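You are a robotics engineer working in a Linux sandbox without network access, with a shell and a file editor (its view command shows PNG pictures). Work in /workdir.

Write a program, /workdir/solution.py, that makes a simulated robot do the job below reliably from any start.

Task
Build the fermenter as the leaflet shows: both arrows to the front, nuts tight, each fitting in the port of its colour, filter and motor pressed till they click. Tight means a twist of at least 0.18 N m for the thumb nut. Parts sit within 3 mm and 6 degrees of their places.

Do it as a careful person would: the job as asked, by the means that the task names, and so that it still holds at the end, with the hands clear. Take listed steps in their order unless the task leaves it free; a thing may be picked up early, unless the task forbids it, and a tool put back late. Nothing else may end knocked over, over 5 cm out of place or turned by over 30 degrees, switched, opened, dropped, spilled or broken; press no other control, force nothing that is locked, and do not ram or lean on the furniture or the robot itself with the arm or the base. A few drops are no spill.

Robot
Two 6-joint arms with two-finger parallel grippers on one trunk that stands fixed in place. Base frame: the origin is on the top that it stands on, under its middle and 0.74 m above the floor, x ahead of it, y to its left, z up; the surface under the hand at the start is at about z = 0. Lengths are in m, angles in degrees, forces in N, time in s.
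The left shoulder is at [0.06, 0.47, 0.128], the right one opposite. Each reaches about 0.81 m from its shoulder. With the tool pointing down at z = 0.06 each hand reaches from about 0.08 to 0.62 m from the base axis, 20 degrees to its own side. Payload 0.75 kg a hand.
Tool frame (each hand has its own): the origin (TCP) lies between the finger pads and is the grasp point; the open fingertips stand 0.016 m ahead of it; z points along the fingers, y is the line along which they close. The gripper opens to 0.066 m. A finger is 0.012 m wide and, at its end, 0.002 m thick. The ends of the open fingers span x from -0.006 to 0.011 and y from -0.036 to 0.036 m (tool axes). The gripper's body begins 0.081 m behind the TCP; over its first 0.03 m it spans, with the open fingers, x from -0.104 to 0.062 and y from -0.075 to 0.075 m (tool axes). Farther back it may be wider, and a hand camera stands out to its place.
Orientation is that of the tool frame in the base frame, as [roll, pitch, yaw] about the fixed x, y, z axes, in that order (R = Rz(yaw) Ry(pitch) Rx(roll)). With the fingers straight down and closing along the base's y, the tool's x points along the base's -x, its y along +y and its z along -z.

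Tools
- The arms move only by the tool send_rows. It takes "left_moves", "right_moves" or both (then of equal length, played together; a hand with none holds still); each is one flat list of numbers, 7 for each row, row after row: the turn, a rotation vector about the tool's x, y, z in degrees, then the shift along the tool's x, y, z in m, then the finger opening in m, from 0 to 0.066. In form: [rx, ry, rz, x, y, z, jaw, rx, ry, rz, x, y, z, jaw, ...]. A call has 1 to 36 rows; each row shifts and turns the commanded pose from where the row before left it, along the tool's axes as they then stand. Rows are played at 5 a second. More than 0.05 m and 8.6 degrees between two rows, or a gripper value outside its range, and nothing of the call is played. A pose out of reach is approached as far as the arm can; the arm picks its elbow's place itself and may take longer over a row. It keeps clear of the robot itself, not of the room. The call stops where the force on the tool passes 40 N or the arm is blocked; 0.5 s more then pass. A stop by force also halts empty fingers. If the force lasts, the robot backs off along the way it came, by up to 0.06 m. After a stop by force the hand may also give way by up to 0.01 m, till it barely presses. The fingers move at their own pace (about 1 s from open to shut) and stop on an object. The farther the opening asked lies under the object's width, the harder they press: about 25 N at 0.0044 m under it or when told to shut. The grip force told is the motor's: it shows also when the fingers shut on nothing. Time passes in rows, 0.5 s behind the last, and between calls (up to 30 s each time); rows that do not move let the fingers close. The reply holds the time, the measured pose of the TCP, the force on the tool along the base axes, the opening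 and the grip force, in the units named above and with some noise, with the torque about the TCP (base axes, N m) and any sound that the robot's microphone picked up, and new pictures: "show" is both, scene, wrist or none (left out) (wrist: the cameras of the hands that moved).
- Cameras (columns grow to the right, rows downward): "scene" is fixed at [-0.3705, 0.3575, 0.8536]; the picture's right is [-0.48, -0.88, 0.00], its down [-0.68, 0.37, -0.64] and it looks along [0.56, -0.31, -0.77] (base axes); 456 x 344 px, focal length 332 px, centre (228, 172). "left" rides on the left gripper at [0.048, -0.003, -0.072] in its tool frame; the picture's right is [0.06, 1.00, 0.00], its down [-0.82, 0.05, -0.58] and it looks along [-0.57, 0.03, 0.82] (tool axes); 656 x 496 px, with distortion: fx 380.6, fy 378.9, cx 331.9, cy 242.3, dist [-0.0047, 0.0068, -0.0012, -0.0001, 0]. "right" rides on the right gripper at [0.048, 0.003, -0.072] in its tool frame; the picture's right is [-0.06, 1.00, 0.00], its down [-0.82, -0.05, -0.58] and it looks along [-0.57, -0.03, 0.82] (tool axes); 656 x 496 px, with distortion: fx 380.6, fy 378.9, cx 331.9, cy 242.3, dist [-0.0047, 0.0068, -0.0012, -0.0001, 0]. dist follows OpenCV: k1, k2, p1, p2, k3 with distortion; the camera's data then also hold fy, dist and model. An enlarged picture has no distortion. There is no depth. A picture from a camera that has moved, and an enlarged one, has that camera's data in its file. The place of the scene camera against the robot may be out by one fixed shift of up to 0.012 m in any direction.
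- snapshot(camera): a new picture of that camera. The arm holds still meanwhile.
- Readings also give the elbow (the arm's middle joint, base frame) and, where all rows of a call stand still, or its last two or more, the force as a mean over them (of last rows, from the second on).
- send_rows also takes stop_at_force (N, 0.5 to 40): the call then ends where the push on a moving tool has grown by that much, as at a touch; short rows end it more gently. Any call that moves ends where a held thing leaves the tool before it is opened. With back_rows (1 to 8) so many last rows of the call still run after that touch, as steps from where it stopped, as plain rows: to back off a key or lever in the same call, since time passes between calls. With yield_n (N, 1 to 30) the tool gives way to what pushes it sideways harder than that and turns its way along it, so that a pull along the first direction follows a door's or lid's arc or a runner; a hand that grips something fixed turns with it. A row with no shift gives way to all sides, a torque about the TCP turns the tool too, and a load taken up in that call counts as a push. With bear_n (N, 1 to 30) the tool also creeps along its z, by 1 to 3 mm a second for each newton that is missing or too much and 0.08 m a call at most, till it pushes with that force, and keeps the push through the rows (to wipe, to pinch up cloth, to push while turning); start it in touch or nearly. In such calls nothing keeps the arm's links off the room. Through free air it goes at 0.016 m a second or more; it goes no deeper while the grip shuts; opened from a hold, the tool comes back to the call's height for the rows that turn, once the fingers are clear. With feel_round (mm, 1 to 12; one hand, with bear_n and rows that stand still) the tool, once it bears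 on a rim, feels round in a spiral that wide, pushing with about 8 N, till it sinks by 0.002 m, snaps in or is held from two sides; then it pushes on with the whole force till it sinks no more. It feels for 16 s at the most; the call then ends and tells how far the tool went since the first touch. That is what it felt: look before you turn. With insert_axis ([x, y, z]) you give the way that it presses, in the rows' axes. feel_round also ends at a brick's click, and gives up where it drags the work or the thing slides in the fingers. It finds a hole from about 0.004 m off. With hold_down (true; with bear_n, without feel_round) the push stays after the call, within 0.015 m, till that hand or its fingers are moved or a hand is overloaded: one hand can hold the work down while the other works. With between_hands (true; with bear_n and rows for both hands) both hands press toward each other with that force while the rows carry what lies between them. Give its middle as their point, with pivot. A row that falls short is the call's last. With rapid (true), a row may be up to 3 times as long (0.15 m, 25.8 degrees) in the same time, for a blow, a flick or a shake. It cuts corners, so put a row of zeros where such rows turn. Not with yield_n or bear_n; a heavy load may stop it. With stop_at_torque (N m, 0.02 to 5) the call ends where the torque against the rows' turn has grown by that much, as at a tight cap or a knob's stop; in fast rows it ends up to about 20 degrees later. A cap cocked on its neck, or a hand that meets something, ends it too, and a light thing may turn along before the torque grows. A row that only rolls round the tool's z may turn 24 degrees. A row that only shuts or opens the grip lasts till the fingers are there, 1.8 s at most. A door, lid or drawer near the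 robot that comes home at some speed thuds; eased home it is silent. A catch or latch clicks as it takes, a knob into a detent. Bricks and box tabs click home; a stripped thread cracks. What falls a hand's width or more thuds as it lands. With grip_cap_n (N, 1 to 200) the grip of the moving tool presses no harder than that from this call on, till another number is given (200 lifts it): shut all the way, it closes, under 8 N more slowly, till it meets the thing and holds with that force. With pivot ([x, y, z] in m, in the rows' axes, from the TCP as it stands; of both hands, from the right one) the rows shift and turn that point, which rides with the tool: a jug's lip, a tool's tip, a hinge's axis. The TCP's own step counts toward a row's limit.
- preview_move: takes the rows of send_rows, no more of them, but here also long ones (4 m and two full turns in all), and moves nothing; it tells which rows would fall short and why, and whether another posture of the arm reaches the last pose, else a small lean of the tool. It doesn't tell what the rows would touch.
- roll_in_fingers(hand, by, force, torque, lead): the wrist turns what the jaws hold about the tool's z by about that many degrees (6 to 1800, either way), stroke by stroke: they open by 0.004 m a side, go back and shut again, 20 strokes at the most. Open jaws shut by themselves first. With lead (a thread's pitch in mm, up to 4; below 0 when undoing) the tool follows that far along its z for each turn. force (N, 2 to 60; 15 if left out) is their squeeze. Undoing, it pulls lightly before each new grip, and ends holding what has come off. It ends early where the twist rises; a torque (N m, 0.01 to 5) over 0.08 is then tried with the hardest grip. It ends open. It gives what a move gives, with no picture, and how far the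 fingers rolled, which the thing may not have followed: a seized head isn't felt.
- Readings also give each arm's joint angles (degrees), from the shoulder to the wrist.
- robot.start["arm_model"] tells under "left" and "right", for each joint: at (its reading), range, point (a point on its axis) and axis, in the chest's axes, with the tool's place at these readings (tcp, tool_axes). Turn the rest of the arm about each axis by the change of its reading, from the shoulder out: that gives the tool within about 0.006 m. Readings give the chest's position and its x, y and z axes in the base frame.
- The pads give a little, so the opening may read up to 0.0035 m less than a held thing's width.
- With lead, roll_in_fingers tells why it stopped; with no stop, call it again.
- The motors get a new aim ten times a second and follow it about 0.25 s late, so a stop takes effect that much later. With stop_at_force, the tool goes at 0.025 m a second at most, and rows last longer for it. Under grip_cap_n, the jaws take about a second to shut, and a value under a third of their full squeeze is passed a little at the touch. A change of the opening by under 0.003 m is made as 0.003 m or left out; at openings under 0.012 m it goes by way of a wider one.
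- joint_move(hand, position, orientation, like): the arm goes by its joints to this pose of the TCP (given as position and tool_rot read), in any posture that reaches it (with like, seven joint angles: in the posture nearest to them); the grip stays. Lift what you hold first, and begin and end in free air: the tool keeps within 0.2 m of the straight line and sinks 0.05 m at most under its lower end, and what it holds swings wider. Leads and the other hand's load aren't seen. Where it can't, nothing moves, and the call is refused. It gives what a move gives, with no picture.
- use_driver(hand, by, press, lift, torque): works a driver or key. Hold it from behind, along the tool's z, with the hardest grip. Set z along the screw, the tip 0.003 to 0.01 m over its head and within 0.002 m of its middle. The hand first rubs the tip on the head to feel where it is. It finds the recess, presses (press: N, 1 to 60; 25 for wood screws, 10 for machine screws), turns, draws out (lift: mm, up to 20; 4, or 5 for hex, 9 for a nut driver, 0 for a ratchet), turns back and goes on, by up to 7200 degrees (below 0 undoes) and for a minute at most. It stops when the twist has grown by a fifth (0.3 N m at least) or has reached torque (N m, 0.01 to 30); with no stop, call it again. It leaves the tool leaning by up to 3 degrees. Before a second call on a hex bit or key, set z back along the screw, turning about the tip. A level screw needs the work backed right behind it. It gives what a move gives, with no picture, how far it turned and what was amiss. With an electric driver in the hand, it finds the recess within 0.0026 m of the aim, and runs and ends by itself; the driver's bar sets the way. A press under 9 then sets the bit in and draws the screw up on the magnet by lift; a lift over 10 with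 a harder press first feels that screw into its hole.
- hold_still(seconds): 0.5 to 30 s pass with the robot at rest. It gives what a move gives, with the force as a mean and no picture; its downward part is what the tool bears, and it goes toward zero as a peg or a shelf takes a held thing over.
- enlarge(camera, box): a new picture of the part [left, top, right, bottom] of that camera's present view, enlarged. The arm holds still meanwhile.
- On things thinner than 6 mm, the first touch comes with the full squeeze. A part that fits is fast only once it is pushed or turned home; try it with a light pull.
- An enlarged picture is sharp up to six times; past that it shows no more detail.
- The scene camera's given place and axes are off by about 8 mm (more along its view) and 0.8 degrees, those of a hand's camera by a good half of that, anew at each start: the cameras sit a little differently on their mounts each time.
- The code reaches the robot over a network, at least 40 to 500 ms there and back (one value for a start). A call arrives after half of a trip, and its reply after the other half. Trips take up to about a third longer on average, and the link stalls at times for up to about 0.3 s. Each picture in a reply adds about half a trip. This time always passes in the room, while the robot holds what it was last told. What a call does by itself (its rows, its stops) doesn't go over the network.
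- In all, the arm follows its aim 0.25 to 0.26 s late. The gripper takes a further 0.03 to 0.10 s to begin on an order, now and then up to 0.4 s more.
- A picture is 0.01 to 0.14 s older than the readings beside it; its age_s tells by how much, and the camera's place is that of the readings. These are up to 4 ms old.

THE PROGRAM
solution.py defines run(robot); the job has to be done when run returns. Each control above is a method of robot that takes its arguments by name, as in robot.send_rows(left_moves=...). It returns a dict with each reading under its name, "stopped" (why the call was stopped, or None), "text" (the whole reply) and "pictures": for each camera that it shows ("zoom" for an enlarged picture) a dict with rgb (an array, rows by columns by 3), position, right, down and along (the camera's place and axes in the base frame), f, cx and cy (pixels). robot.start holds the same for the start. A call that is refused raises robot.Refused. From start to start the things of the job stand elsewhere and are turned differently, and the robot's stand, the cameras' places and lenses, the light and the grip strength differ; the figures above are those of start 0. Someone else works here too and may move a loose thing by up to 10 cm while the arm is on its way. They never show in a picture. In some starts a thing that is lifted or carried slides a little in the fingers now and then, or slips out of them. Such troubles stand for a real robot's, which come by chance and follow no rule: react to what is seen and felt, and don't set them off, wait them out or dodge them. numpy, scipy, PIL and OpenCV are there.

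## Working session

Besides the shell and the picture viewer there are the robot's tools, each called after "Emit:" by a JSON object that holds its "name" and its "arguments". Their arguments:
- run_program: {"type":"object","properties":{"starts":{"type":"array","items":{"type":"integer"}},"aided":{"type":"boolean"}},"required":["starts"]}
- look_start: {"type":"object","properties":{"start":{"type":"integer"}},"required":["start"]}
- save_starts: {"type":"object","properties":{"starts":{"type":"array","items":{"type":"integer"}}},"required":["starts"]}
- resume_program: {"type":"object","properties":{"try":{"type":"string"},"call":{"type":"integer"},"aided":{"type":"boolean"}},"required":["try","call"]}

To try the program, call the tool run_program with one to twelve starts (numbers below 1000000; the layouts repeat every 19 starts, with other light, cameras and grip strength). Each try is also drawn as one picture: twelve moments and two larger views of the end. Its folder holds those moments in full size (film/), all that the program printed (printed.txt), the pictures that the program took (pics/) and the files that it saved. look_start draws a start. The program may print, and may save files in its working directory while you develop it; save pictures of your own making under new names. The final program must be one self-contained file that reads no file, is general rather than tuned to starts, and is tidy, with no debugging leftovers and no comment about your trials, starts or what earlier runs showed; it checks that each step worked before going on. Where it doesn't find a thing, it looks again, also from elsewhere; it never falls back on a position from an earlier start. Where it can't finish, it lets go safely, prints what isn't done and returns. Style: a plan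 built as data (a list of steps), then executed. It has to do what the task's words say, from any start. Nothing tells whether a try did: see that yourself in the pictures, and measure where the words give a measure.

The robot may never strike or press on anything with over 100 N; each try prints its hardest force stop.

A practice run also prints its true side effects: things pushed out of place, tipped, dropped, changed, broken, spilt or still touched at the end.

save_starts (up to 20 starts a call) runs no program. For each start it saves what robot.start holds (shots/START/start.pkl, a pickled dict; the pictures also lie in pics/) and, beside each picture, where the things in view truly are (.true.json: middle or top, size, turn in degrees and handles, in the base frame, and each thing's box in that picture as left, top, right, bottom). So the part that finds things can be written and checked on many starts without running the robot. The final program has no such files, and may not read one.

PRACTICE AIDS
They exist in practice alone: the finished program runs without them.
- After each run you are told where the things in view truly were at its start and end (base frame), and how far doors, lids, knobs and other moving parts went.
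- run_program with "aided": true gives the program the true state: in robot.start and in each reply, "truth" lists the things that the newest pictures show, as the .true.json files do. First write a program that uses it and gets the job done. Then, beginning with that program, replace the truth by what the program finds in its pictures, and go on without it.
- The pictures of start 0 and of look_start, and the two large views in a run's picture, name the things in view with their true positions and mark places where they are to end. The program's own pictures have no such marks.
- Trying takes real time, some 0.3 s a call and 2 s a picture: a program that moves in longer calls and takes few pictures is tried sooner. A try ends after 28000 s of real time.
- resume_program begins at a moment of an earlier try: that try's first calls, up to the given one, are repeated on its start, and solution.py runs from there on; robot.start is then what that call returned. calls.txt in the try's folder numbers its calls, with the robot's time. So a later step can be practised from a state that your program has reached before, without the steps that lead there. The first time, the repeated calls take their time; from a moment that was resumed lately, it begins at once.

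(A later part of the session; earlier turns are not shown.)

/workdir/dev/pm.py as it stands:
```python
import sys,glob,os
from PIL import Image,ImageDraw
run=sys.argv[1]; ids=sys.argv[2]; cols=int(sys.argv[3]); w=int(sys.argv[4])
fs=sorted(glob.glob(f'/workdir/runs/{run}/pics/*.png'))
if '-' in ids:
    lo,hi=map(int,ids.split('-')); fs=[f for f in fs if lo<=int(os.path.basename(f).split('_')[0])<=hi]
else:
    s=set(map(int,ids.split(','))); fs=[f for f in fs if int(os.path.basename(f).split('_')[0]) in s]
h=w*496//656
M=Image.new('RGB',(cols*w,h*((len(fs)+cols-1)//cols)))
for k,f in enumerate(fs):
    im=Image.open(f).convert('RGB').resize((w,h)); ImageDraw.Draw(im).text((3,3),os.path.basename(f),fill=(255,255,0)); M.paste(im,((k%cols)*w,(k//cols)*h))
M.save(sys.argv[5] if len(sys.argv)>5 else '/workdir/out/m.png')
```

View /workdir/out/m100.png

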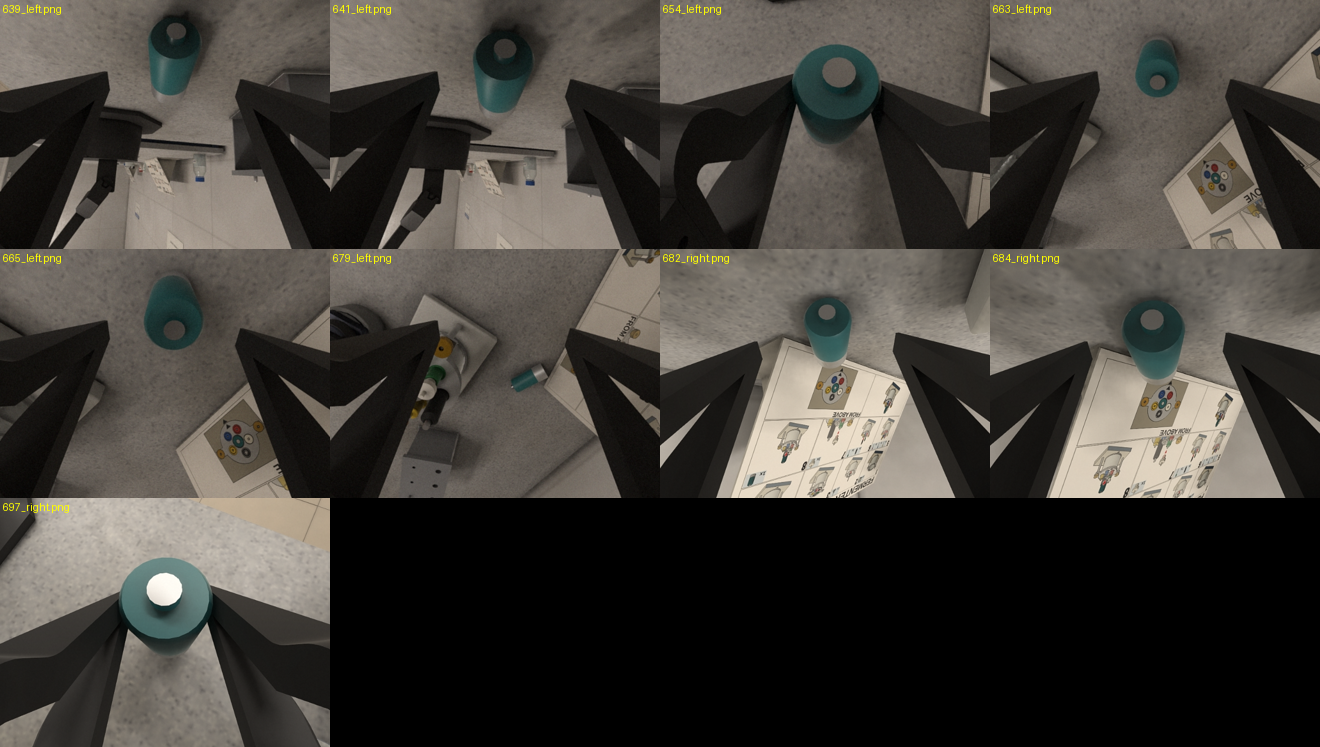

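Emit:
{"name": "run_program", "arguments": {"starts": [112,113,114,115,116,117,118,119,120,121,122,123]}}

```text
start 112: the program ran to its end; ended at 1360 s after 599 calls; force stops 0; side effects: none; picture: runs/041_start112/film.png
truly, at the start (base frame, m): stirrer shaft middle [0.229, 0.133, 0.073], turned -84.0 degrees; head plate middle [0.025, 0.225, 0.017], turned -136.0 degrees; acidity probe middle [0.372, -0.278, 0.082], turned -81.0 degrees; oxygen probe middle [0.363, -0.224, 0.082], turned -81.0 degrees; temperature probe middle [0.308, -0.233, 0.084], turned -81.0 degrees; air pipe middle [0.299, -0.179, 0.079], turned -81.0 degrees; condenser middle [0.354, -0.17, 0.131], turned -81.0 degrees; thumb nut middle [0.179, 0.275, 0.009], turned 91.0 degrees; thumb nut middle [0.261, 0.239, 0.009], turned 140.0 degrees; air filter middle [0.317, -0.287, 0.122], turned 99.0 degrees; stirrer motor middle [0.033, -0.251, 0.018], turned 29.0 degrees; probe holder middle [0.335, -0.229, 0.057], turned -81.0 degrees; fermenter stand middle [0.168, -0.05, 0.079], turned -90.0 degrees; leaflet middle [0.473, 0.201, 0.133], turned -85.0 degrees; glass slide carton middle [0.548, -0.63, 0.014], turned -83.0 degrees
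truly, at the end (base frame, m): stirrer shaft middle [0.168, -0.048, 0.109], turned -91.0 degrees; head plate middle [0.168, -0.048, 0.155], turned -90.0 degrees; acidity probe middle [0.14, -0.028, 0.124], turned 21.0 degrees; oxygen probe middle [0.14, -0.067, 0.124], turned -88.0 degrees; temperature probe middle [0.178, -0.08, 0.126], turned -10.0 degrees; air pipe middle [0.177, -0.016, 0.121], turned -59.0 degrees; condenser middle [0.202, -0.048, 0.173], turned -83.0 degrees; thumb nut middle [0.17, -0.127, 0.155], turned -145.0 degrees; thumb nut middle [0.168, 0.029, 0.154], turned 11.0 degrees; air filter middle [0.177, -0.016, 0.194], turned -168.0 degrees; stirrer motor middle [0.168, -0.048, 0.204], turned 70.0 degrees; probe holder middle [0.335, -0.229, 0.057], turned -81.0 degrees; reagent jar cap middle [0.548, 0.56, 0.098], turned -75.0 degrees; reagent jar middle [0.548, 0.56, 0.052], turned -75.0 degrees; leaflet middle [0.473, 0.201, 0.133], turned -85.0 degrees
place shaft: the shaft slipped from the fingers
place first nut: the first nut is not where it was
The fermenter is built.

start 113: the program ran to its end; ended at 1144 s after 588 calls; force stops 0; side effects: none; picture: runs/041_start113/film.png
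truly, at the start (base frame, m): stirrer shaft middle [0.237, 0.17, 0.073], turned -19.0 degrees; head plate middle [0.007, 0.201, 0.017], turned -75.0 degrees; acidity probe middle [0.337, -0.366, 0.082], turned -55.0 degrees; oxygen probe middle [0.305, -0.321, 0.082], turned -55.0 degrees; temperature probe middle [0.259, -0.353, 0.084], turned -55.0 degrees; air pipe middle [0.227, -0.308, 0.079], turned -55.0 degrees; condenser middle [0.273, -0.276, 0.131], turned -55.0 degrees; thumb nut middle [0.153, 0.299, 0.009], turned 162.0 degrees; thumb nut middle [0.242, 0.286, 0.009], turned -148.0 degrees; air filter middle [0.291, -0.398, 0.122], turned 125.0 degrees; stirrer motor middle [0.006, -0.214, 0.018], turned -126.0 degrees; probe holder middle [0.282, -0.337, 0.057], turned -55.0 degrees; leaflet middle [0.435, 0.264, 0.133], turned -89.0 degrees; reagent jar cap middle [0.548, 0.56, 0.098], turned -75.0 degrees; reagent jar middle [0.548, 0.56, 0.052], turned -75.0 degrees; fermenter stand middle [0.168, -0.05, 0.079], turned -90.0 degrees
truly, at the end (base frame, m): stirrer shaft middle [0.168, -0.051, 0.109], turned -40.0 degrees; head plate middle [0.169, -0.05, 0.155], turned -91.0 degrees; acidity probe middle [0.141, -0.03, 0.124], turned 49.0 degrees; oxygen probe middle [0.14, -0.069, 0.124], turned 9.0 degrees; temperature probe middle [0.178, -0.083, 0.126], turned 30.0 degrees; air pipe middle [0.179, -0.018, 0.121], turned -41.0 degrees; condenser middle [0.203, -0.049, 0.173], turned -21.0 degrees; thumb nut middle [0.168, 0.028, 0.154], turned 68.0 degrees; thumb nut middle [0.168, -0.128, 0.155], turned 86.0 degrees; air filter middle [0.179, -0.018, 0.194], turned -150.0 degrees; stirrer motor middle [0.169, -0.05, 0.204], turned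 90.0 degrees; probe holder middle [0.282, -0.337, 0.057], turned -55.0 degrees; leaflet middle [0.435, 0.264, 0.133], turned -89.0 degrees
The fermenter is built.

start 114: the program ran to its end; ended at 1134 s after 571 calls; force stops 0; side effects: none; picture: runs/041_start114/film.png
truly, at the start (base frame, m): stirrer shaft middle [0.391, -0.1, 0.073], turned -80.0 degrees; head plate middle [0.039, 0.275, 0.017], turned -65.0 degrees; acidity probe middle [0.261, -0.351, 0.082], turned -69.0 degrees; oxygen probe middle [0.241, -0.3, 0.082], turned -69.0 degrees; temperature probe middle [0.189, -0.32, 0.084], turned -69.0 degrees; air pipe middle [0.169, -0.269, 0.079], turned -69.0 degrees; condenser middle [0.221, -0.249, 0.131], turned -69.0 degrees; thumb nut middle [0.211, 0.233, 0.009], turned 49.0 degrees; thumb nut middle [0.175, 0.289, 0.009], turned -161.0 degrees; air filter middle [0.209, -0.372, 0.122], turned 111.0 degrees; stirrer motor middle [0.003, -0.227, 0.018], turned 164.0 degrees; probe holder middle [0.215, -0.31, 0.057], turned -69.0 degrees; reagent jar cap middle [0.548, 0.56, 0.098], turned -75.0 degrees; leaflet middle [0.464, 0.237, 0.133], turned -76.0 degrees; reagent jar middle [0.548, 0.56, 0.052], turned -75.0 degrees
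truly, at the end (base frame, m): stirrer shaft middle [0.167, -0.05, 0.109], turned -49.0 degrees; head plate middle [0.167, -0.049, 0.155], turned -90.0 degrees; acidity probe middle [0.141, -0.029, 0.124], turned 30.0 degrees; oxygen probe middle [0.14, -0.068, 0.124], turned -90.0 degrees; temperature probe middle [0.178, -0.082, 0.126], turned 0.0 degrees; air pipe middle [0.178, -0.017, 0.121], turned -60.0 degrees; condenser middle [0.201, -0.048, 0.173], turned -40.0 degrees; thumb nut middle [0.168, -0.128, 0.155], turned -112.0 degrees; thumb nut middle [0.168, 0.028, 0.154], turned 103.0 degrees; air filter middle [0.178, -0.017, 0.194], turned -171.0 degrees; stirrer motor middle [0.167, -0.049, 0.204], turned 89.0 degrees; probe holder middle [0.215, -0.31, 0.057], turned -69.0 degrees; reagent jar cap middle [0.548, 0.56, 0.098], turned -75.0 degrees; leaflet middle [0.464, 0.237, 0.133], turned -76.0 degrees; reagent jar middle [0.548, 0.56, 0.052], turned -75.0 degrees
The fermenter is built.

start 115: the program ran to its end; ended at 1250 s after 632 calls; force stops 0; side effects: none; picture: runs/041_start115/film.png
truly, at the start (base frame, m): stirrer shaft middle [0.278, 0.176, 0.073], turned -12.0 degrees; head plate middle [0.06, 0.198, 0.017], turned 100.0 degrees; acidity probe middle [0.247, -0.389, 0.082], turned -84.0 degrees; oxygen probe middle [0.241, -0.335, 0.082], turned -84.0 degrees; temperature probe middle [0.186, -0.341, 0.084], turned -84.0 degrees; air pipe middle [0.18, -0.286, 0.079], turned -84.0 degrees; condenser middle [0.235, -0.28, 0.131], turned -84.0 degrees; thumb nut middle [0.15, 0.347, 0.009], turned -88.0 degrees; thumb nut middle [0.18, 0.295, 0.009], turned 129.0 degrees; air filter middle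 [0.192, -0.395, 0.122], turned 96.0 degrees; stirrer motor middle [0.035, -0.254, 0.018], turned 71.0 degrees; probe holder middle [0.214, -0.338, 0.057], turned -84.0 degrees; reagent jar cap middle [0.548, 0.56, 0.098], turned -75.0 degrees; reagent jar middle [0.548, 0.56, 0.052], turned -75.0 degrees; leaflet middle [0.491, 0.164, 0.133], turned -85.0 degrees
truly, at the end (base frame, m): stirrer shaft middle [0.168, -0.051, 0.109], turned -43.0 degrees; head plate middle [0.168, -0.051, 0.155], turned -90.0 degrees; acidity probe middle [0.141, -0.031, 0.124], turned 20.0 degrees; oxygen probe middle [0.14, -0.07, 0.124], turned -90.0 degrees; temperature probe middle [0.179, -0.084, 0.126], turned -9.0 degrees; air pipe middle [0.179, -0.018, 0.121], turned -60.0 degrees; condenser middle [0.202, -0.052, 0.173], turned -50.0 degrees; thumb nut middle [0.168, -0.128, 0.155], turned 122.0 degrees; thumb nut middle [0.168, 0.028, 0.154], turned 50.0 degrees; air filter middle [0.179, -0.018, 0.194], turned 180.0 degrees; stirrer motor middle [0.168, -0.051, 0.204], turned 97.0 degrees; probe holder middle [0.214, -0.338, 0.057], turned -84.0 degrees; reagent jar cap middle [0.548, 0.56, 0.098], turned -75.0 degrees; reagent jar middle [0.548, 0.56, 0.052], turned -75.0 degrees
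place motor: the motor slipped from the fingers
place motor: the motor slipped from the fingers
The fermenter is built.

start 116: the program ran to its end; ended at 1265 s after 632 calls; force stops 0; side effects: none; picture: runs/041_start116/film.png
truly, at the start (base frame, m): stirrer shaft middle [0.214, 0.162, 0.073], turned 39.0 degrees; head plate middle [0.012, 0.25, 0.017], turned -62.0 degrees; acidity probe middle [0.29, -0.343, 0.082], turned -79.0 degrees; oxygen probe middle [0.28, -0.289, 0.082], turned -79.0 degrees; temperature probe middle [0.225, -0.3, 0.084], turned -79.0 degrees; air pipe middle [0.214, -0.246, 0.079], turned -79.0 degrees; condenser middle [0.269, -0.235, 0.131], turned -79.0 degrees; thumb nut middle [0.16, 0.282, 0.009], turned -53.0 degrees; thumb nut middle [0.219, 0.264, 0.009], turned 89.0 degrees; air filter middle [0.235, -0.354, 0.122], turned 101.0 degrees; stirrer motor middle [0.02, -0.248, 0.018], turned 19.0 degrees; reagent jar cap middle [0.548, 0.56, 0.098], turned -75.0 degrees; reagent jar middle [0.548, 0.56, 0.052], turned -75.0 degrees; probe holder middle [0.252, -0.294, 0.057], turned -79.0 degrees; glass slide carton middle [0.548, -0.63, 0.014], turned -83.0 degrees; leaflet middle [0.505, 0.166, 0.133], turned -90.0 degrees
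truly, at the end (base frame, m): stirrer shaft middle [0.167, -0.048, 0.109], turned 20.0 degrees; head plate middle [0.167, -0.048, 0.155], turned -90.0 degrees; acidity probe middle [0.139, -0.028, 0.124], turned 21.0 degrees; oxygen probe middle [0.139, -0.069, 0.124], turned -89.0 degrees; temperature probe middle [0.177, -0.081, 0.126], turned -19.0 degrees; air pipe middle [0.177, -0.017, 0.121], turned -72.0 degrees; condenser middle [0.201, -0.048, 0.173], turned -39.0 degrees; thumb nut middle [0.168, 0.029, 0.154], turned -141.0 degrees; thumb nut middle [0.168, -0.127, 0.155], turned -83.0 degrees; air filter middle [0.177, -0.017, 0.194], turned 170.0 degrees; stirrer motor middle [0.167, -0.048, 0.204], turned 10.0 degrees; probe holder middle [0.252, -0.294, 0.057], turned -79.0 degrees; reagent jar cap middle [0.548, 0.56, 0.098], turned -75.0 degrees; reagent jar middle [0.548, 0.56, 0.052], turned -75.0 degrees
The fermenter is built.

start 117: the program ran to its end; ended at 1120 s after 560 calls; force stops 0; side effects: none; picture: runs/041_start117/film.png
truly, at the start (base frame, m): stirrer shaft middle [0.319, 0.0, 0.073], turned 88.0 degrees; head plate middle [0.035, 0.268, 0.017], turned 136.0 degrees; acidity probe middle [0.257, -0.327, 0.082], turned -89.0 degrees; oxygen probe middle [0.256, -0.272, 0.082], turned -89.0 degrees; temperature probe middle [0.2, -0.273, 0.084], turned -89.0 degrees; air pipe middle [0.199, -0.218, 0.079], turned -89.0 degrees; condenser middle [0.255, -0.217, 0.131], turned -89.0 degrees; thumb nut middle [0.279, 0.19, 0.009], turned 96.0 degrees; thumb nut middle [0.234, 0.25, 0.009], turned 66.0 degrees; air filter middle [0.201, -0.328, 0.122], turned 91.0 degrees; stirrer motor middle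 [0.095, -0.195, 0.018], turned 20.0 degrees; reagent jar cap middle [0.548, 0.56, 0.098], turned -75.0 degrees; probe holder middle [0.228, -0.273, 0.057], turned -89.0 degrees; reagent jar middle [0.548, 0.56, 0.052], turned -75.0 degrees; leaflet middle [0.502, 0.177, 0.133], turned -88.0 degrees; glass slide carton middle [0.548, -0.63, 0.014], turned -83.0 degrees
truly, at the end (base frame, m): stirrer shaft middle [0.169, -0.05, 0.109], turned 108.0 degrees; head plate middle [0.168, -0.051, 0.155], turned -90.0 degrees; acidity probe middle [0.141, -0.032, 0.124], turned 0.0 degrees; oxygen probe middle [0.141, -0.071, 0.124], turned -90.0 degrees; temperature probe middle [0.179, -0.084, 0.126], turned -30.0 degrees; air pipe middle [0.179, -0.02, 0.121], turned -60.0 degrees; condenser middle [0.202, -0.051, 0.173], turned -60.0 degrees; thumb nut middle [0.168, 0.028, 0.154], turned 14.0 degrees; thumb nut middle [0.168, -0.128, 0.155], turned -88.0 degrees; air filter middle [0.179, -0.019, 0.194], turned 145.0 degrees; stirrer motor middle [0.168, -0.051, 0.204], turned -3.0 degrees; probe holder middle [0.228, -0.273, 0.057], turned -89.0 degrees; reagent jar cap middle [0.548, 0.56, 0.098], turned -75.0 degrees; reagent jar middle [0.548, 0.56, 0.052], turned -75.0 degrees; leaflet middle [0.502, 0.177, 0.133], turned -88.0 degrees
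The fermenter is built.

start 118: the program ran to its end; ended at 1140 s after 617 calls; force stops 0; side effects: none; picture: runs/041_start118/film.png
truly, at the start (base frame, m): stirrer shaft middle [0.235, 0.379, 0.073], turned -152.0 degrees; head plate middle [0.075, 0.161, 0.017], turned 173.0 degrees; acidity probe middle [0.21, -0.365, 0.082], turned -126.0 degrees; oxygen probe middle [0.243, -0.32, 0.082], turned -126.0 degrees; temperature probe middle [0.197, -0.287, 0.084], turned -126.0 degrees; air pipe middle [0.23, -0.243, 0.079], turned -126.0 degrees; condenser middle [0.275, -0.276, 0.131], turned -126.0 degrees; thumb nut middle [0.091, 0.279, 0.009], turned 98.0 degrees; thumb nut middle [0.218, 0.209, 0.009], turned 161.0 degrees; air filter middle [0.165, -0.332, 0.122], turned 54.0 degrees; stirrer motor middle [0.009, -0.178, 0.018], turned 41.0 degrees; probe holder middle [0.22, -0.304, 0.057], turned -126.0 degrees; reagent jar cap middle [0.548, 0.56, 0.098], turned -75.0 degrees; reagent jar middle [0.548, 0.56, 0.052], turned -75.0 degrees; fermenter stand middle [0.168, -0.05, 0.079], turned -90.0 degrees; leaflet middle [0.458, 0.154, 0.133], turned -104.0 degrees
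truly, at the end (base frame, m): stirrer shaft middle [0.168, -0.049, 0.109], turned 158.0 degrees; head plate middle [0.169, -0.048, 0.155], turned -90.0 degrees; acidity probe middle [0.142, -0.027, 0.124], turned -29.0 degrees; oxygen probe middle [0.141, -0.068, 0.124], turned -100.0 degrees; temperature probe middle [0.179, -0.08, 0.126], turned -60.0 degrees; air pipe middle [0.179, -0.016, 0.121], turned -71.0 degrees; condenser middle [0.203, -0.047, 0.173], turned -80.0 degrees; thumb nut middle [0.168, 0.029, 0.154], turned 27.0 degrees; thumb nut middle [0.169, -0.127, 0.155], turned -60.0 degrees; air filter middle [0.179, -0.016, 0.194], turned 120.0 degrees; stirrer motor middle [0.169, -0.048, 0.204], turned 9.0 degrees; probe holder middle [0.22, -0.304, 0.057], turned -126.0 degrees; reagent jar cap middle [0.548, 0.56, 0.098], turned -75.0 degrees; reagent jar middle [0.548, 0.56, 0.052], turned -75.0 degrees; leaflet middle [0.458, 0.154, 0.133], turned -104.0 degrees
place second nut: the second nut is not where it was
The fermenter is built.

start 119: the program ran to its end; ended at 1911 s after 788 calls; force stops 0; side effects: none; picture: runs/041_start119/film.png
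truly, at the start (base frame, m): stirrer shaft middle [0.191, 0.284, 0.073], turned -65.0 degrees; head plate middle [0.018, 0.277, 0.017], turned -114.0 degrees; acidity probe middle [0.332, -0.281, 0.082], turned -72.0 degrees; oxygen probe middle [0.314, -0.229, 0.082], turned -72.0 degrees; temperature probe middle [0.261, -0.247, 0.084], turned -72.0 degrees; air pipe middle [0.244, -0.195, 0.079], turned -72.0 degrees; condenser middle [0.297, -0.177, 0.131], turned -72.0 degrees; thumb nut middle [0.184, 0.4, 0.009], turned 147.0 degrees; thumb nut middle [0.24, 0.378, 0.009], turned 77.0 degrees; air filter middle [0.278, -0.299, 0.122], turned 108.0 degrees; stirrer motor middle [0.095, -0.184, 0.018], turned 106.0 degrees; probe holder middle [0.288, -0.238, 0.057], turned -72.0 degrees; fermenter stand middle [0.168, 0.05, 0.079], turned -90.0 degrees; leaflet middle [0.452, 0.331, 0.133], turned -76.0 degrees
truly, at the end (base frame, m): stirrer shaft middle [0.168, 0.051, 0.109], turned -95.0 degrees; head plate middle [0.168, 0.05, 0.155], turned -91.0 degrees; acidity probe middle [0.14, 0.071, 0.124], turned -83.0 degrees; oxygen probe middle [0.14, 0.029, 0.124], turned -52.0 degrees; temperature probe middle [0.178, 0.017, 0.126], turned -21.0 degrees; air pipe middle [0.201, 0.111, 0.156], turned -51.0 degrees; condenser middle [0.202, 0.049, 0.173], turned -41.0 degrees; thumb nut middle [0.168, 0.128, 0.154], turned 41.0 degrees; thumb nut middle [0.168, -0.028, 0.155], turned -8.0 degrees; air filter middle [0.186, 0.068, 0.171], turned -169.0 degrees; stirrer motor middle [0.095, -0.184, 0.018], turned 106.0 degrees; leaflet middle [0.452, 0.331, 0.133], turned -76.0 degrees; probe holder middle [0.288, -0.238, 0.057], turned -72.0 degrees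; reagent jar cap middle [0.548, 0.66, 0.098], turned -75.0 degrees; glass slide carton middle [0.548, -0.53, 0.014], turned -83.0 degrees
place green: the right arm does not get where it should
place filter: the filter is not in its seat
place filter: the filter is nowhere to be seen
place filter: the filter is not where it was
place filter: the filter is nowhere to be seen
place filter: the filter is nowhere to be seen
Not done: place filter, click filter, place motor, click motor

start 120: the program ran to its end; ended at 1333 s after 607 calls; force stops 0; side effects: none; picture: runs/041_start120/film.png
truly, at the start (base frame, m): stirrer shaft middle [0.232, 0.174, 0.073], turned 70.0 degrees; head plate middle [0.046, 0.16, 0.017], turned 17.0 degrees; acidity probe middle [0.25, -0.355, 0.082], turned -119.0 degrees; oxygen probe middle [0.277, -0.307, 0.082], turned -119.0 degrees; temperature probe middle [0.228, -0.279, 0.084], turned -119.0 degrees; air pipe middle [0.255, -0.231, 0.079], turned -119.0 degrees; condenser middle [0.304, -0.259, 0.131], turned -119.0 degrees; thumb nut middle [0.177, 0.303, 0.009], turned 84.0 degrees; thumb nut middle [0.229, 0.34, 0.009], turned -70.0 degrees; air filter middle [0.201, -0.327, 0.122], turned 61.0 degrees; stirrer motor middle [0.002, -0.207, 0.018], turned 169.0 degrees; probe holder middle [0.252, -0.293, 0.057], turned -119.0 degrees; reagent jar cap middle [0.548, 0.56, 0.098], turned -75.0 degrees; reagent jar middle [0.548, 0.56, 0.052], turned -75.0 degrees; fermenter stand middle [0.168, -0.05, 0.079], turned -90.0 degrees; leaflet middle [0.479, 0.138, 0.133], turned -83.0 degrees
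truly, at the end (base frame, m): stirrer shaft middle [0.167, -0.05, 0.109], turned 50.0 degrees; head plate middle [0.167, -0.051, 0.155], turned -90.0 degrees; acidity probe middle [0.14, -0.031, 0.124], turned -20.0 degrees; oxygen probe middle [0.139, -0.071, 0.124], turned -100.0 degrees; temperature probe middle [0.177, -0.084, 0.126], turned -50.0 degrees; air pipe middle [0.178, -0.018, 0.121], turned -70.0 degrees; condenser middle [0.201, -0.05, 0.173], turned -70.0 degrees; thumb nut middle [0.168, -0.128, 0.155], turned -160.0 degrees; thumb nut middle [0.168, 0.028, 0.154], turned -174.0 degrees; air filter middle [0.178, -0.018, 0.194], turned 119.0 degrees; stirrer motor middle [0.167, -0.051, 0.204], turned 89.0 degrees; probe holder middle [0.252, -0.293, 0.057], turned -119.0 degrees; reagent jar cap middle [0.548, 0.56, 0.098], turned -75.0 degrees; reagent jar middle [0.548, 0.56, 0.052], turned -75.0 degrees
The fermenter is built.

start 121: the program ran to its end; ended at 1349 s after 659 calls; force stops 0; side effects: none; picture: runs/041_start121/film.png
truly, at the start (base frame, m): stirrer shaft middle [0.327, -0.113, 0.073], turned -101.0 degrees; head plate middle [0.163, 0.149, 0.017], turned 3.0 degrees; acidity probe middle [0.265, -0.37, 0.082], turned -114.0 degrees; oxygen probe middle [0.287, -0.32, 0.082], turned -114.0 degrees; temperature probe middle [0.235, -0.297, 0.084], turned -114.0 degrees; air pipe middle [0.258, -0.247, 0.079], turned -114.0 degrees; condenser middle [0.309, -0.269, 0.131], turned -114.0 degrees; thumb nut middle [0.182, 0.303, 0.009], turned 40.0 degrees; thumb nut middle [0.235, 0.348, 0.009], turned -93.0 degrees; air filter middle [0.213, -0.348, 0.122], turned 66.0 degrees; stirrer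 motor middle [0.075, -0.282, 0.018], turned -161.0 degrees; reagent jar cap middle [0.548, 0.56, 0.098], turned -75.0 degrees; reagent jar middle [0.548, 0.56, 0.052], turned -75.0 degrees; probe holder middle [0.261, -0.309, 0.057], turned -114.0 degrees; leaflet middle [0.463, 0.221, 0.133], turned -95.0 degrees; glass slide carton middle [0.548, -0.63, 0.014], turned -83.0 degrees
truly, at the end (base frame, m): stirrer shaft middle [0.168, -0.049, 0.109], turned -80.0 degrees; head plate middle [0.167, -0.049, 0.155], turned -90.0 degrees; acidity probe middle [0.139, -0.029, 0.124], turned -11.0 degrees; oxygen probe middle [0.14, -0.069, 0.124], turned -87.0 degrees; temperature probe middle [0.177, -0.082, 0.126], turned -40.0 degrees; air pipe middle [0.177, -0.017, 0.121], turned -67.0 degrees; condenser middle [0.202, -0.048, 0.173], turned -68.0 degrees; thumb nut middle [0.168, 0.028, 0.154], turned -57.0 degrees; thumb nut middle [0.168, -0.128, 0.155], turned 92.0 degrees; air filter middle [0.177, -0.017, 0.194], turned 133.0 degrees; stirrer motor middle [0.167, -0.049, 0.204], turned 75.0 degrees; probe holder middle [0.261, -0.309, 0.057], turned -114.0 degrees; reagent jar cap middle [0.548, 0.56, 0.098], turned -75.0 degrees; leaflet middle [0.463, 0.221, 0.133], turned -95.0 degrees; reagent jar middle [0.548, 0.56, 0.052], turned -75.0 degrees
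place motor: the motor slipped from the fingers
The fermenter is built.

start 122: the program ran to its end; ended at 1131 s after 599 calls; force stops 0; side effects: none; picture: runs/041_start122/film.png
truly, at the start (base frame, m): stirrer shaft middle [0.178, 0.243, 0.073], turned 91.0 degrees; head plate middle [0.017, 0.275, 0.017], turned 98.0 degrees; acidity probe middle [0.281, -0.235, 0.082], turned -73.0 degrees; oxygen probe middle [0.264, -0.182, 0.082], turned -73.0 degrees; temperature probe middle [0.211, -0.199, 0.084], turned -73.0 degrees; air pipe middle [0.194, -0.147, 0.079], turned -73.0 degrees; condenser middle [0.248, -0.13, 0.131], turned -73.0 degrees; thumb nut middle [0.257, 0.323, 0.009], turned 74.0 degrees; thumb nut middle [0.212, 0.407, 0.009], turned -64.0 degrees; air filter middle [0.227, -0.252, 0.122], turned 107.0 degrees; stirrer motor middle [0.078, -0.283, 0.018], turned -113.0 degrees; probe holder middle [0.237, -0.191, 0.057], turned -73.0 degrees; fermenter stand middle [0.168, 0.05, 0.079], turned -90.0 degrees; leaflet middle [0.405, 0.369, 0.133], turned -88.0 degrees; glass slide carton middle [0.548, -0.53, 0.014], turned -83.0 degrees
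truly, at the end (base frame, m): stirrer shaft middle [0.168, 0.049, 0.109], turned 70.0 degrees; head plate middle [0.169, 0.049, 0.155], turned -90.0 degrees; acidity probe middle [0.142, 0.069, 0.124], turned 20.0 degrees; oxygen probe middle [0.141, 0.029, 0.124], turned -59.0 degrees; temperature probe middle [0.179, 0.016, 0.126], turned -29.0 degrees; air pipe middle [0.18, 0.081, 0.121], turned -92.0 degrees; condenser middle [0.204, 0.05, 0.173], turned -59.0 degrees; thumb nut middle [0.168, 0.128, 0.154], turned -13.0 degrees; thumb nut middle [0.168, -0.028, 0.155], turned -41.0 degrees; air filter middle [0.18, 0.081, 0.194], turned 170.0 degrees; stirrer motor middle [0.169, 0.049, 0.204], turned -12.0 degrees; leaflet middle [0.405, 0.369, 0.133], turned -88.0 degrees; probe holder middle [0.237, -0.191, 0.057], turned -73.0 degrees; glass slide carton middle [0.548, -0.53, 0.014], turned -83.0 degrees
The fermenter is built.

start 123: the program ran to its end; ended at 1179 s after 605 calls; force stops 0; side effects: none; picture: runs/041_start123/film.png
truly, at the start (base frame, m): stirrer shaft middle [0.178, 0.176, 0.073], turned -61.0 degrees; head plate middle [0.019, 0.228, 0.017], turned 85.0 degrees; acidity probe middle [0.304, -0.403, 0.082], turned -78.0 degrees; oxygen probe middle [0.292, -0.349, 0.082], turned -78.0 degrees; temperature probe middle [0.238, -0.361, 0.084], turned -78.0 degrees; air pipe middle [0.226, -0.307, 0.079], turned -78.0 degrees; condenser middle [0.281, -0.296, 0.131], turned -78.0 degrees; thumb nut middle [0.29, 0.165, 0.009], turned 100.0 degrees; thumb nut middle [0.21, 0.317, 0.009], turned 117.0 degrees; air filter middle [0.249, -0.415, 0.122], turned 102.0 degrees; stirrer motor middle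 [0.085, -0.265, 0.018], turned -136.0 degrees; probe holder middle [0.265, -0.355, 0.057], turned -78.0 degrees; reagent jar cap middle [0.548, 0.56, 0.098], turned -75.0 degrees; reagent jar middle [0.548, 0.56, 0.052], turned -75.0 degrees; leaflet middle [0.501, 0.212, 0.133], turned -94.0 degrees
truly, at the end (base frame, m): stirrer shaft middle [0.168, -0.05, 0.109], turned -71.0 degrees; head plate middle [0.167, -0.051, 0.155], turned -90.0 degrees; acidity probe middle [0.139, -0.032, 0.124], turned 40.0 degrees; oxygen probe middle [0.139, -0.071, 0.124], turned -90.0 degrees; temperature probe middle [0.177, -0.084, 0.126], turned 10.0 degrees; air pipe middle [0.178, -0.02, 0.121], turned -59.0 degrees; condenser middle [0.201, -0.051, 0.173], turned -40.0 degrees; thumb nut middle [0.168, 0.028, 0.154], turned 11.0 degrees; thumb nut middle [0.168, -0.128, 0.155], turned -126.0 degrees; air filter middle [0.178, -0.02, 0.194], turned -160.0 degrees; stirrer motor middle [0.167, -0.051, 0.204], turned 77.0 degrees; probe holder middle [0.265, -0.355, 0.057], turned -78.0 degrees; reagent jar cap middle [0.548, 0.56, 0.098], turned -75.0 degrees; reagent jar middle [0.548, 0.56, 0.052], turned -75.0 degrees; leaflet middle [0.501, 0.212, 0.133], turned -94.0 degrees
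The fermenter is built.
```

```bash
cd /workdir; ls out | head -80; ls pics | head
```

```text
a.png
b.png
fing.pkl
layouts.txt
m.png
m0.png
m1.png
m100.png
obs.pkl
z.png
```

```bash
cd /workdir && ls runs/041_start119/pics | grep png | tr '\n' ' ' | sed 's/.png//g'; echo; sed -n 440,620p runs/041_start119/calls.txt | awk '{printf "%s:%d:%s ",$1,$2,substr($4,1,3)}'
```

```text
000_left 000_right 000_scene 004_left 006_left 009_left 011_left 015_right 017_right 020_right 022_right 025_right 027_right 030_right 033_right 038_left 041_left 043_left 046_left 049_left 051_left 059_left 060_zoom 082_zoom 086_left 088_left 096_left 097_zoom 113_zoom 117_left 119_left 127_left 137_left 139_left 215_left 217_left 219_left 226_left 236_left 240_right 384_right 386_right 388_right 397_right 399_zoom 418_zoom 422_right 424_right 430_right 431_zoom 447_zoom 450_right 452_right 459_right 460_zoom 478_zoom 481_right 484_right 495_right 496_zoom 509_right 510_zoom 527_left 529_left 540_left 541_zoom 555_zoom 558_right 560_right 572_right 573_zoom 588_zoom 591_right 593_right 601_right 602_zoom 614_zoom 621_left 623_left 625_left 627_left 630_left 633_right 635_right 637_right 639_right 642_left 644_left 646_left 649_left 652_right 654_right 656_right 658_right 661_left 663_left 665_left 667_left 671_right 673_right 675_right 677_right 680_left 682_left 684_left 686_left 688_left 692_right 694_right 696_right 698_right 701_left 703_left 705_left 707_left 710_right 712_right 715_right 717_right 720_left 722_left 724_left 726_left 730_right 734_right 737_right 739_right 741_right 743_right 746_left 748_left 750_left 752_left 755_right 757_right 759_right 762_right 765_left 767_left 769_left 771_left 774_right 776_right 778_right 780_right 783_left 785_left 787_left 790_left 793_right 795_right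 797_right 799_right 801_right 804_left 806_left 808_left 810_left 813_right 816_right 818_right 820_right 823_left 825_left 827_left 829_left 832_right 834_right 836_right 838_right 841_left 843_left 845_left 848_left 
440:855:sen 441:856:sen 442:857:sen 443:858:sen 444:859:sen 445:863:sen 446:870:sen 447:876:sen 448:882:sen 449:882:sna 450:882:enl 451:885:sen 452:886:sen 453:888:sen 454:890:sen 455:891:sen 456:892:sen 457:894:sen 458:900:sen 459:907:sen 460:914:sen 461:920:sen 462:921:sna 463:921:enl 464:923:sen 465:924:sen 466:925:sen 467:926:sen 468:927:sen 469:929:sen 470:930:sen 471:933:sen 472:935:sen 473:936:sen 474:937:sen 475:940:sen 476:941:sen 477:954:sen 478:962:sen 479:962:sna 480:964:sen 481:964:sna 482:966:sen 483:968:sen 484:969:sen 485:970:sen 486:972:sen 487:976:sen 488:985:sen 489:992:sen 490:999:sen 491:999:sna 492:999:enl 493:1002:sen 494:1003:sen 495:1004:sen 496:1005:sen 497:1007:sen 498:1010:sen 499:1012:sen 500:1013:sen 501:1015:sen 502:1016:sen 503:1017:sen 504:1019:sen 505:1021:sen 506:1021:enl 507:1028:sen 508:1031:sen 509:1032:sna 510:1033:sen 511:1034:sna 512:1035:sen 513:1038:sen 514:1039:sen 515:1040:sen 516:1041:sen 517:1042:sen 518:1043:sen 519:1046:sen 520:1049:sen 521:1055:sen 522:1055:sna 523:1056:enl 524:1058:sen 525:1059:sen 526:1060:sen 527:1061:sen 528:1062:sen 529:1063:sen 530:1065:sen 531:1066:sen 532:1068:sen 533:1069:sen 534:1070:sen 535:1072:sen 536:1075:sen 537:1077:sen 538:1077:enl 539:1085:sen 540:1090:sen 541:1090:sna 542:1092:sen 543:1092:sna 544:1094:sen 545:1096:sen 546:1097:sen 547:1099:sen 548:1104:sen 549:1112:sen 550:1112:sna 551:1112:enl 552:1114:sen 553:1115:sen 554:1116:sen 555:1117:sen 556:1118:sen 557:1120:sen 558:1122:sen 559:1123:sen 560:1124:sen 561:1127:sen 562:1128:sen 563:1128:enl 564:1129:sen 565:1132:sen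 566:1132:sen 567:1135:sen 568:1142:sen 569:1147:sen 570:1147:sna 571:1154:sen 572:1154:sna 573:1158:sen 574:1158:sna 575:1161:sen 576:1161:sna 577:1168:sen 578:1168:sna 579:1180:sen 580:1182:sen 581:1182:sna 582:1186:sen 583:1186:sna 584:1193:sen 585:1194:sna 586:1200:sen 587:1200:sna 588:1210:sen 589:1215:sen 590:1215:sna 591:1223:sen 592:1223:sna 593:1227:sen 594:1228:sna 595:1231:sen 596:1231:sna 597:1234:sen 598:1239:sen 599:1239:sna 600:1246:sen 601:1246:sna 602:1251:sen 603:1251:sna 604:1259:sen 605:1259:sna 606:1266:sen 607:1269:sen 608:1269:sna 609:1272:sen 610:1273:sna 611:1277:sen 612:1278:sna 613:1284:sen 614:1284:sna 615:1297:sen 616:1299:sen 617:1299:sna 618:1308:sen 619:1308:sna 620:1317:sen 
```

View /workdir/runs/041_start119/film.png

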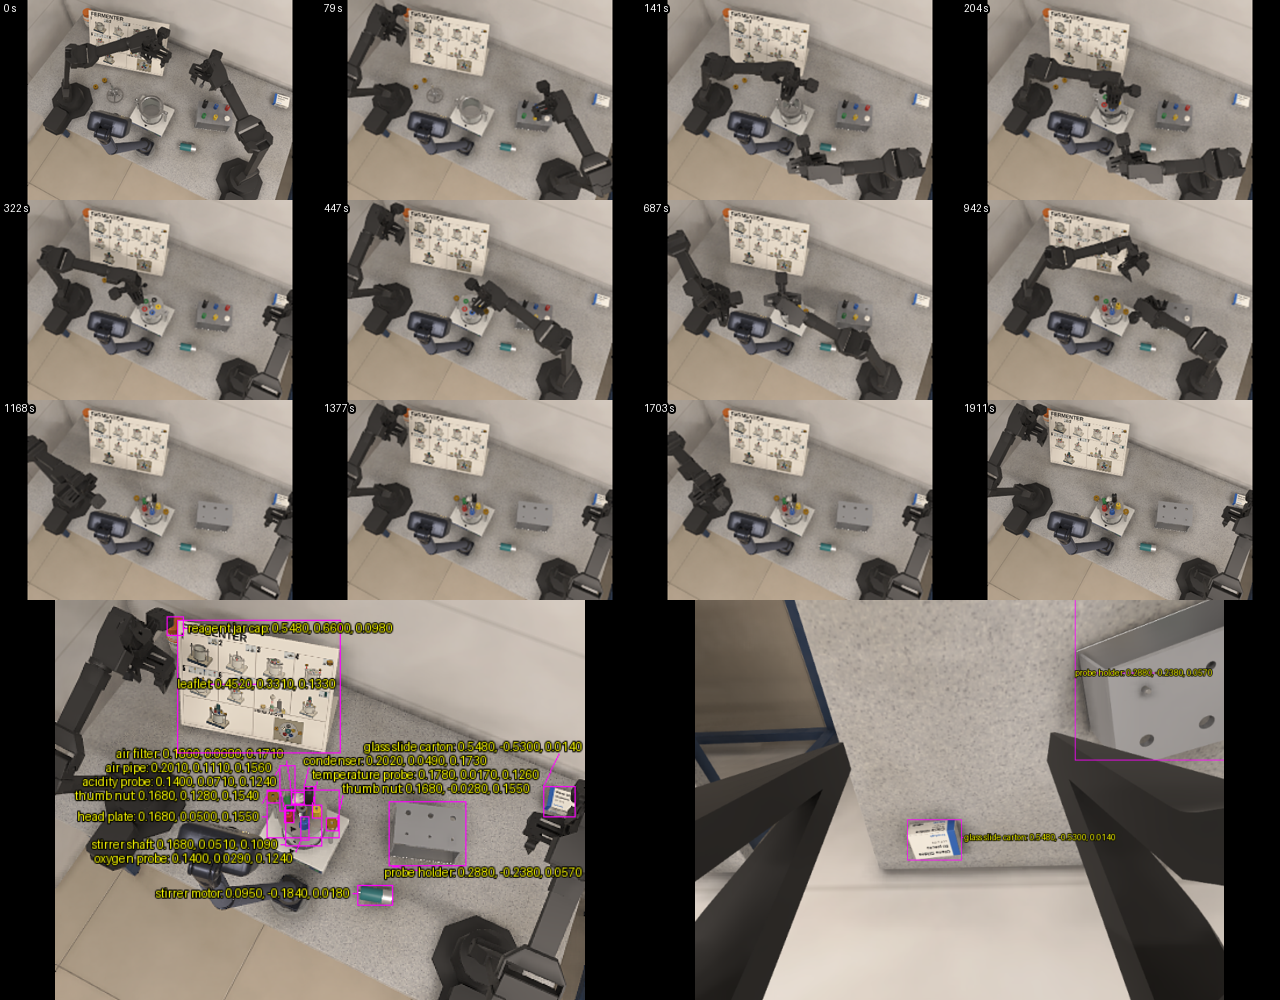

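```bash
cd /workdir && python dev/pm.py 041_start119 481,484,495,496,509,510,527,529,540,541,555,572 4 440
```

```text
(no output)
```

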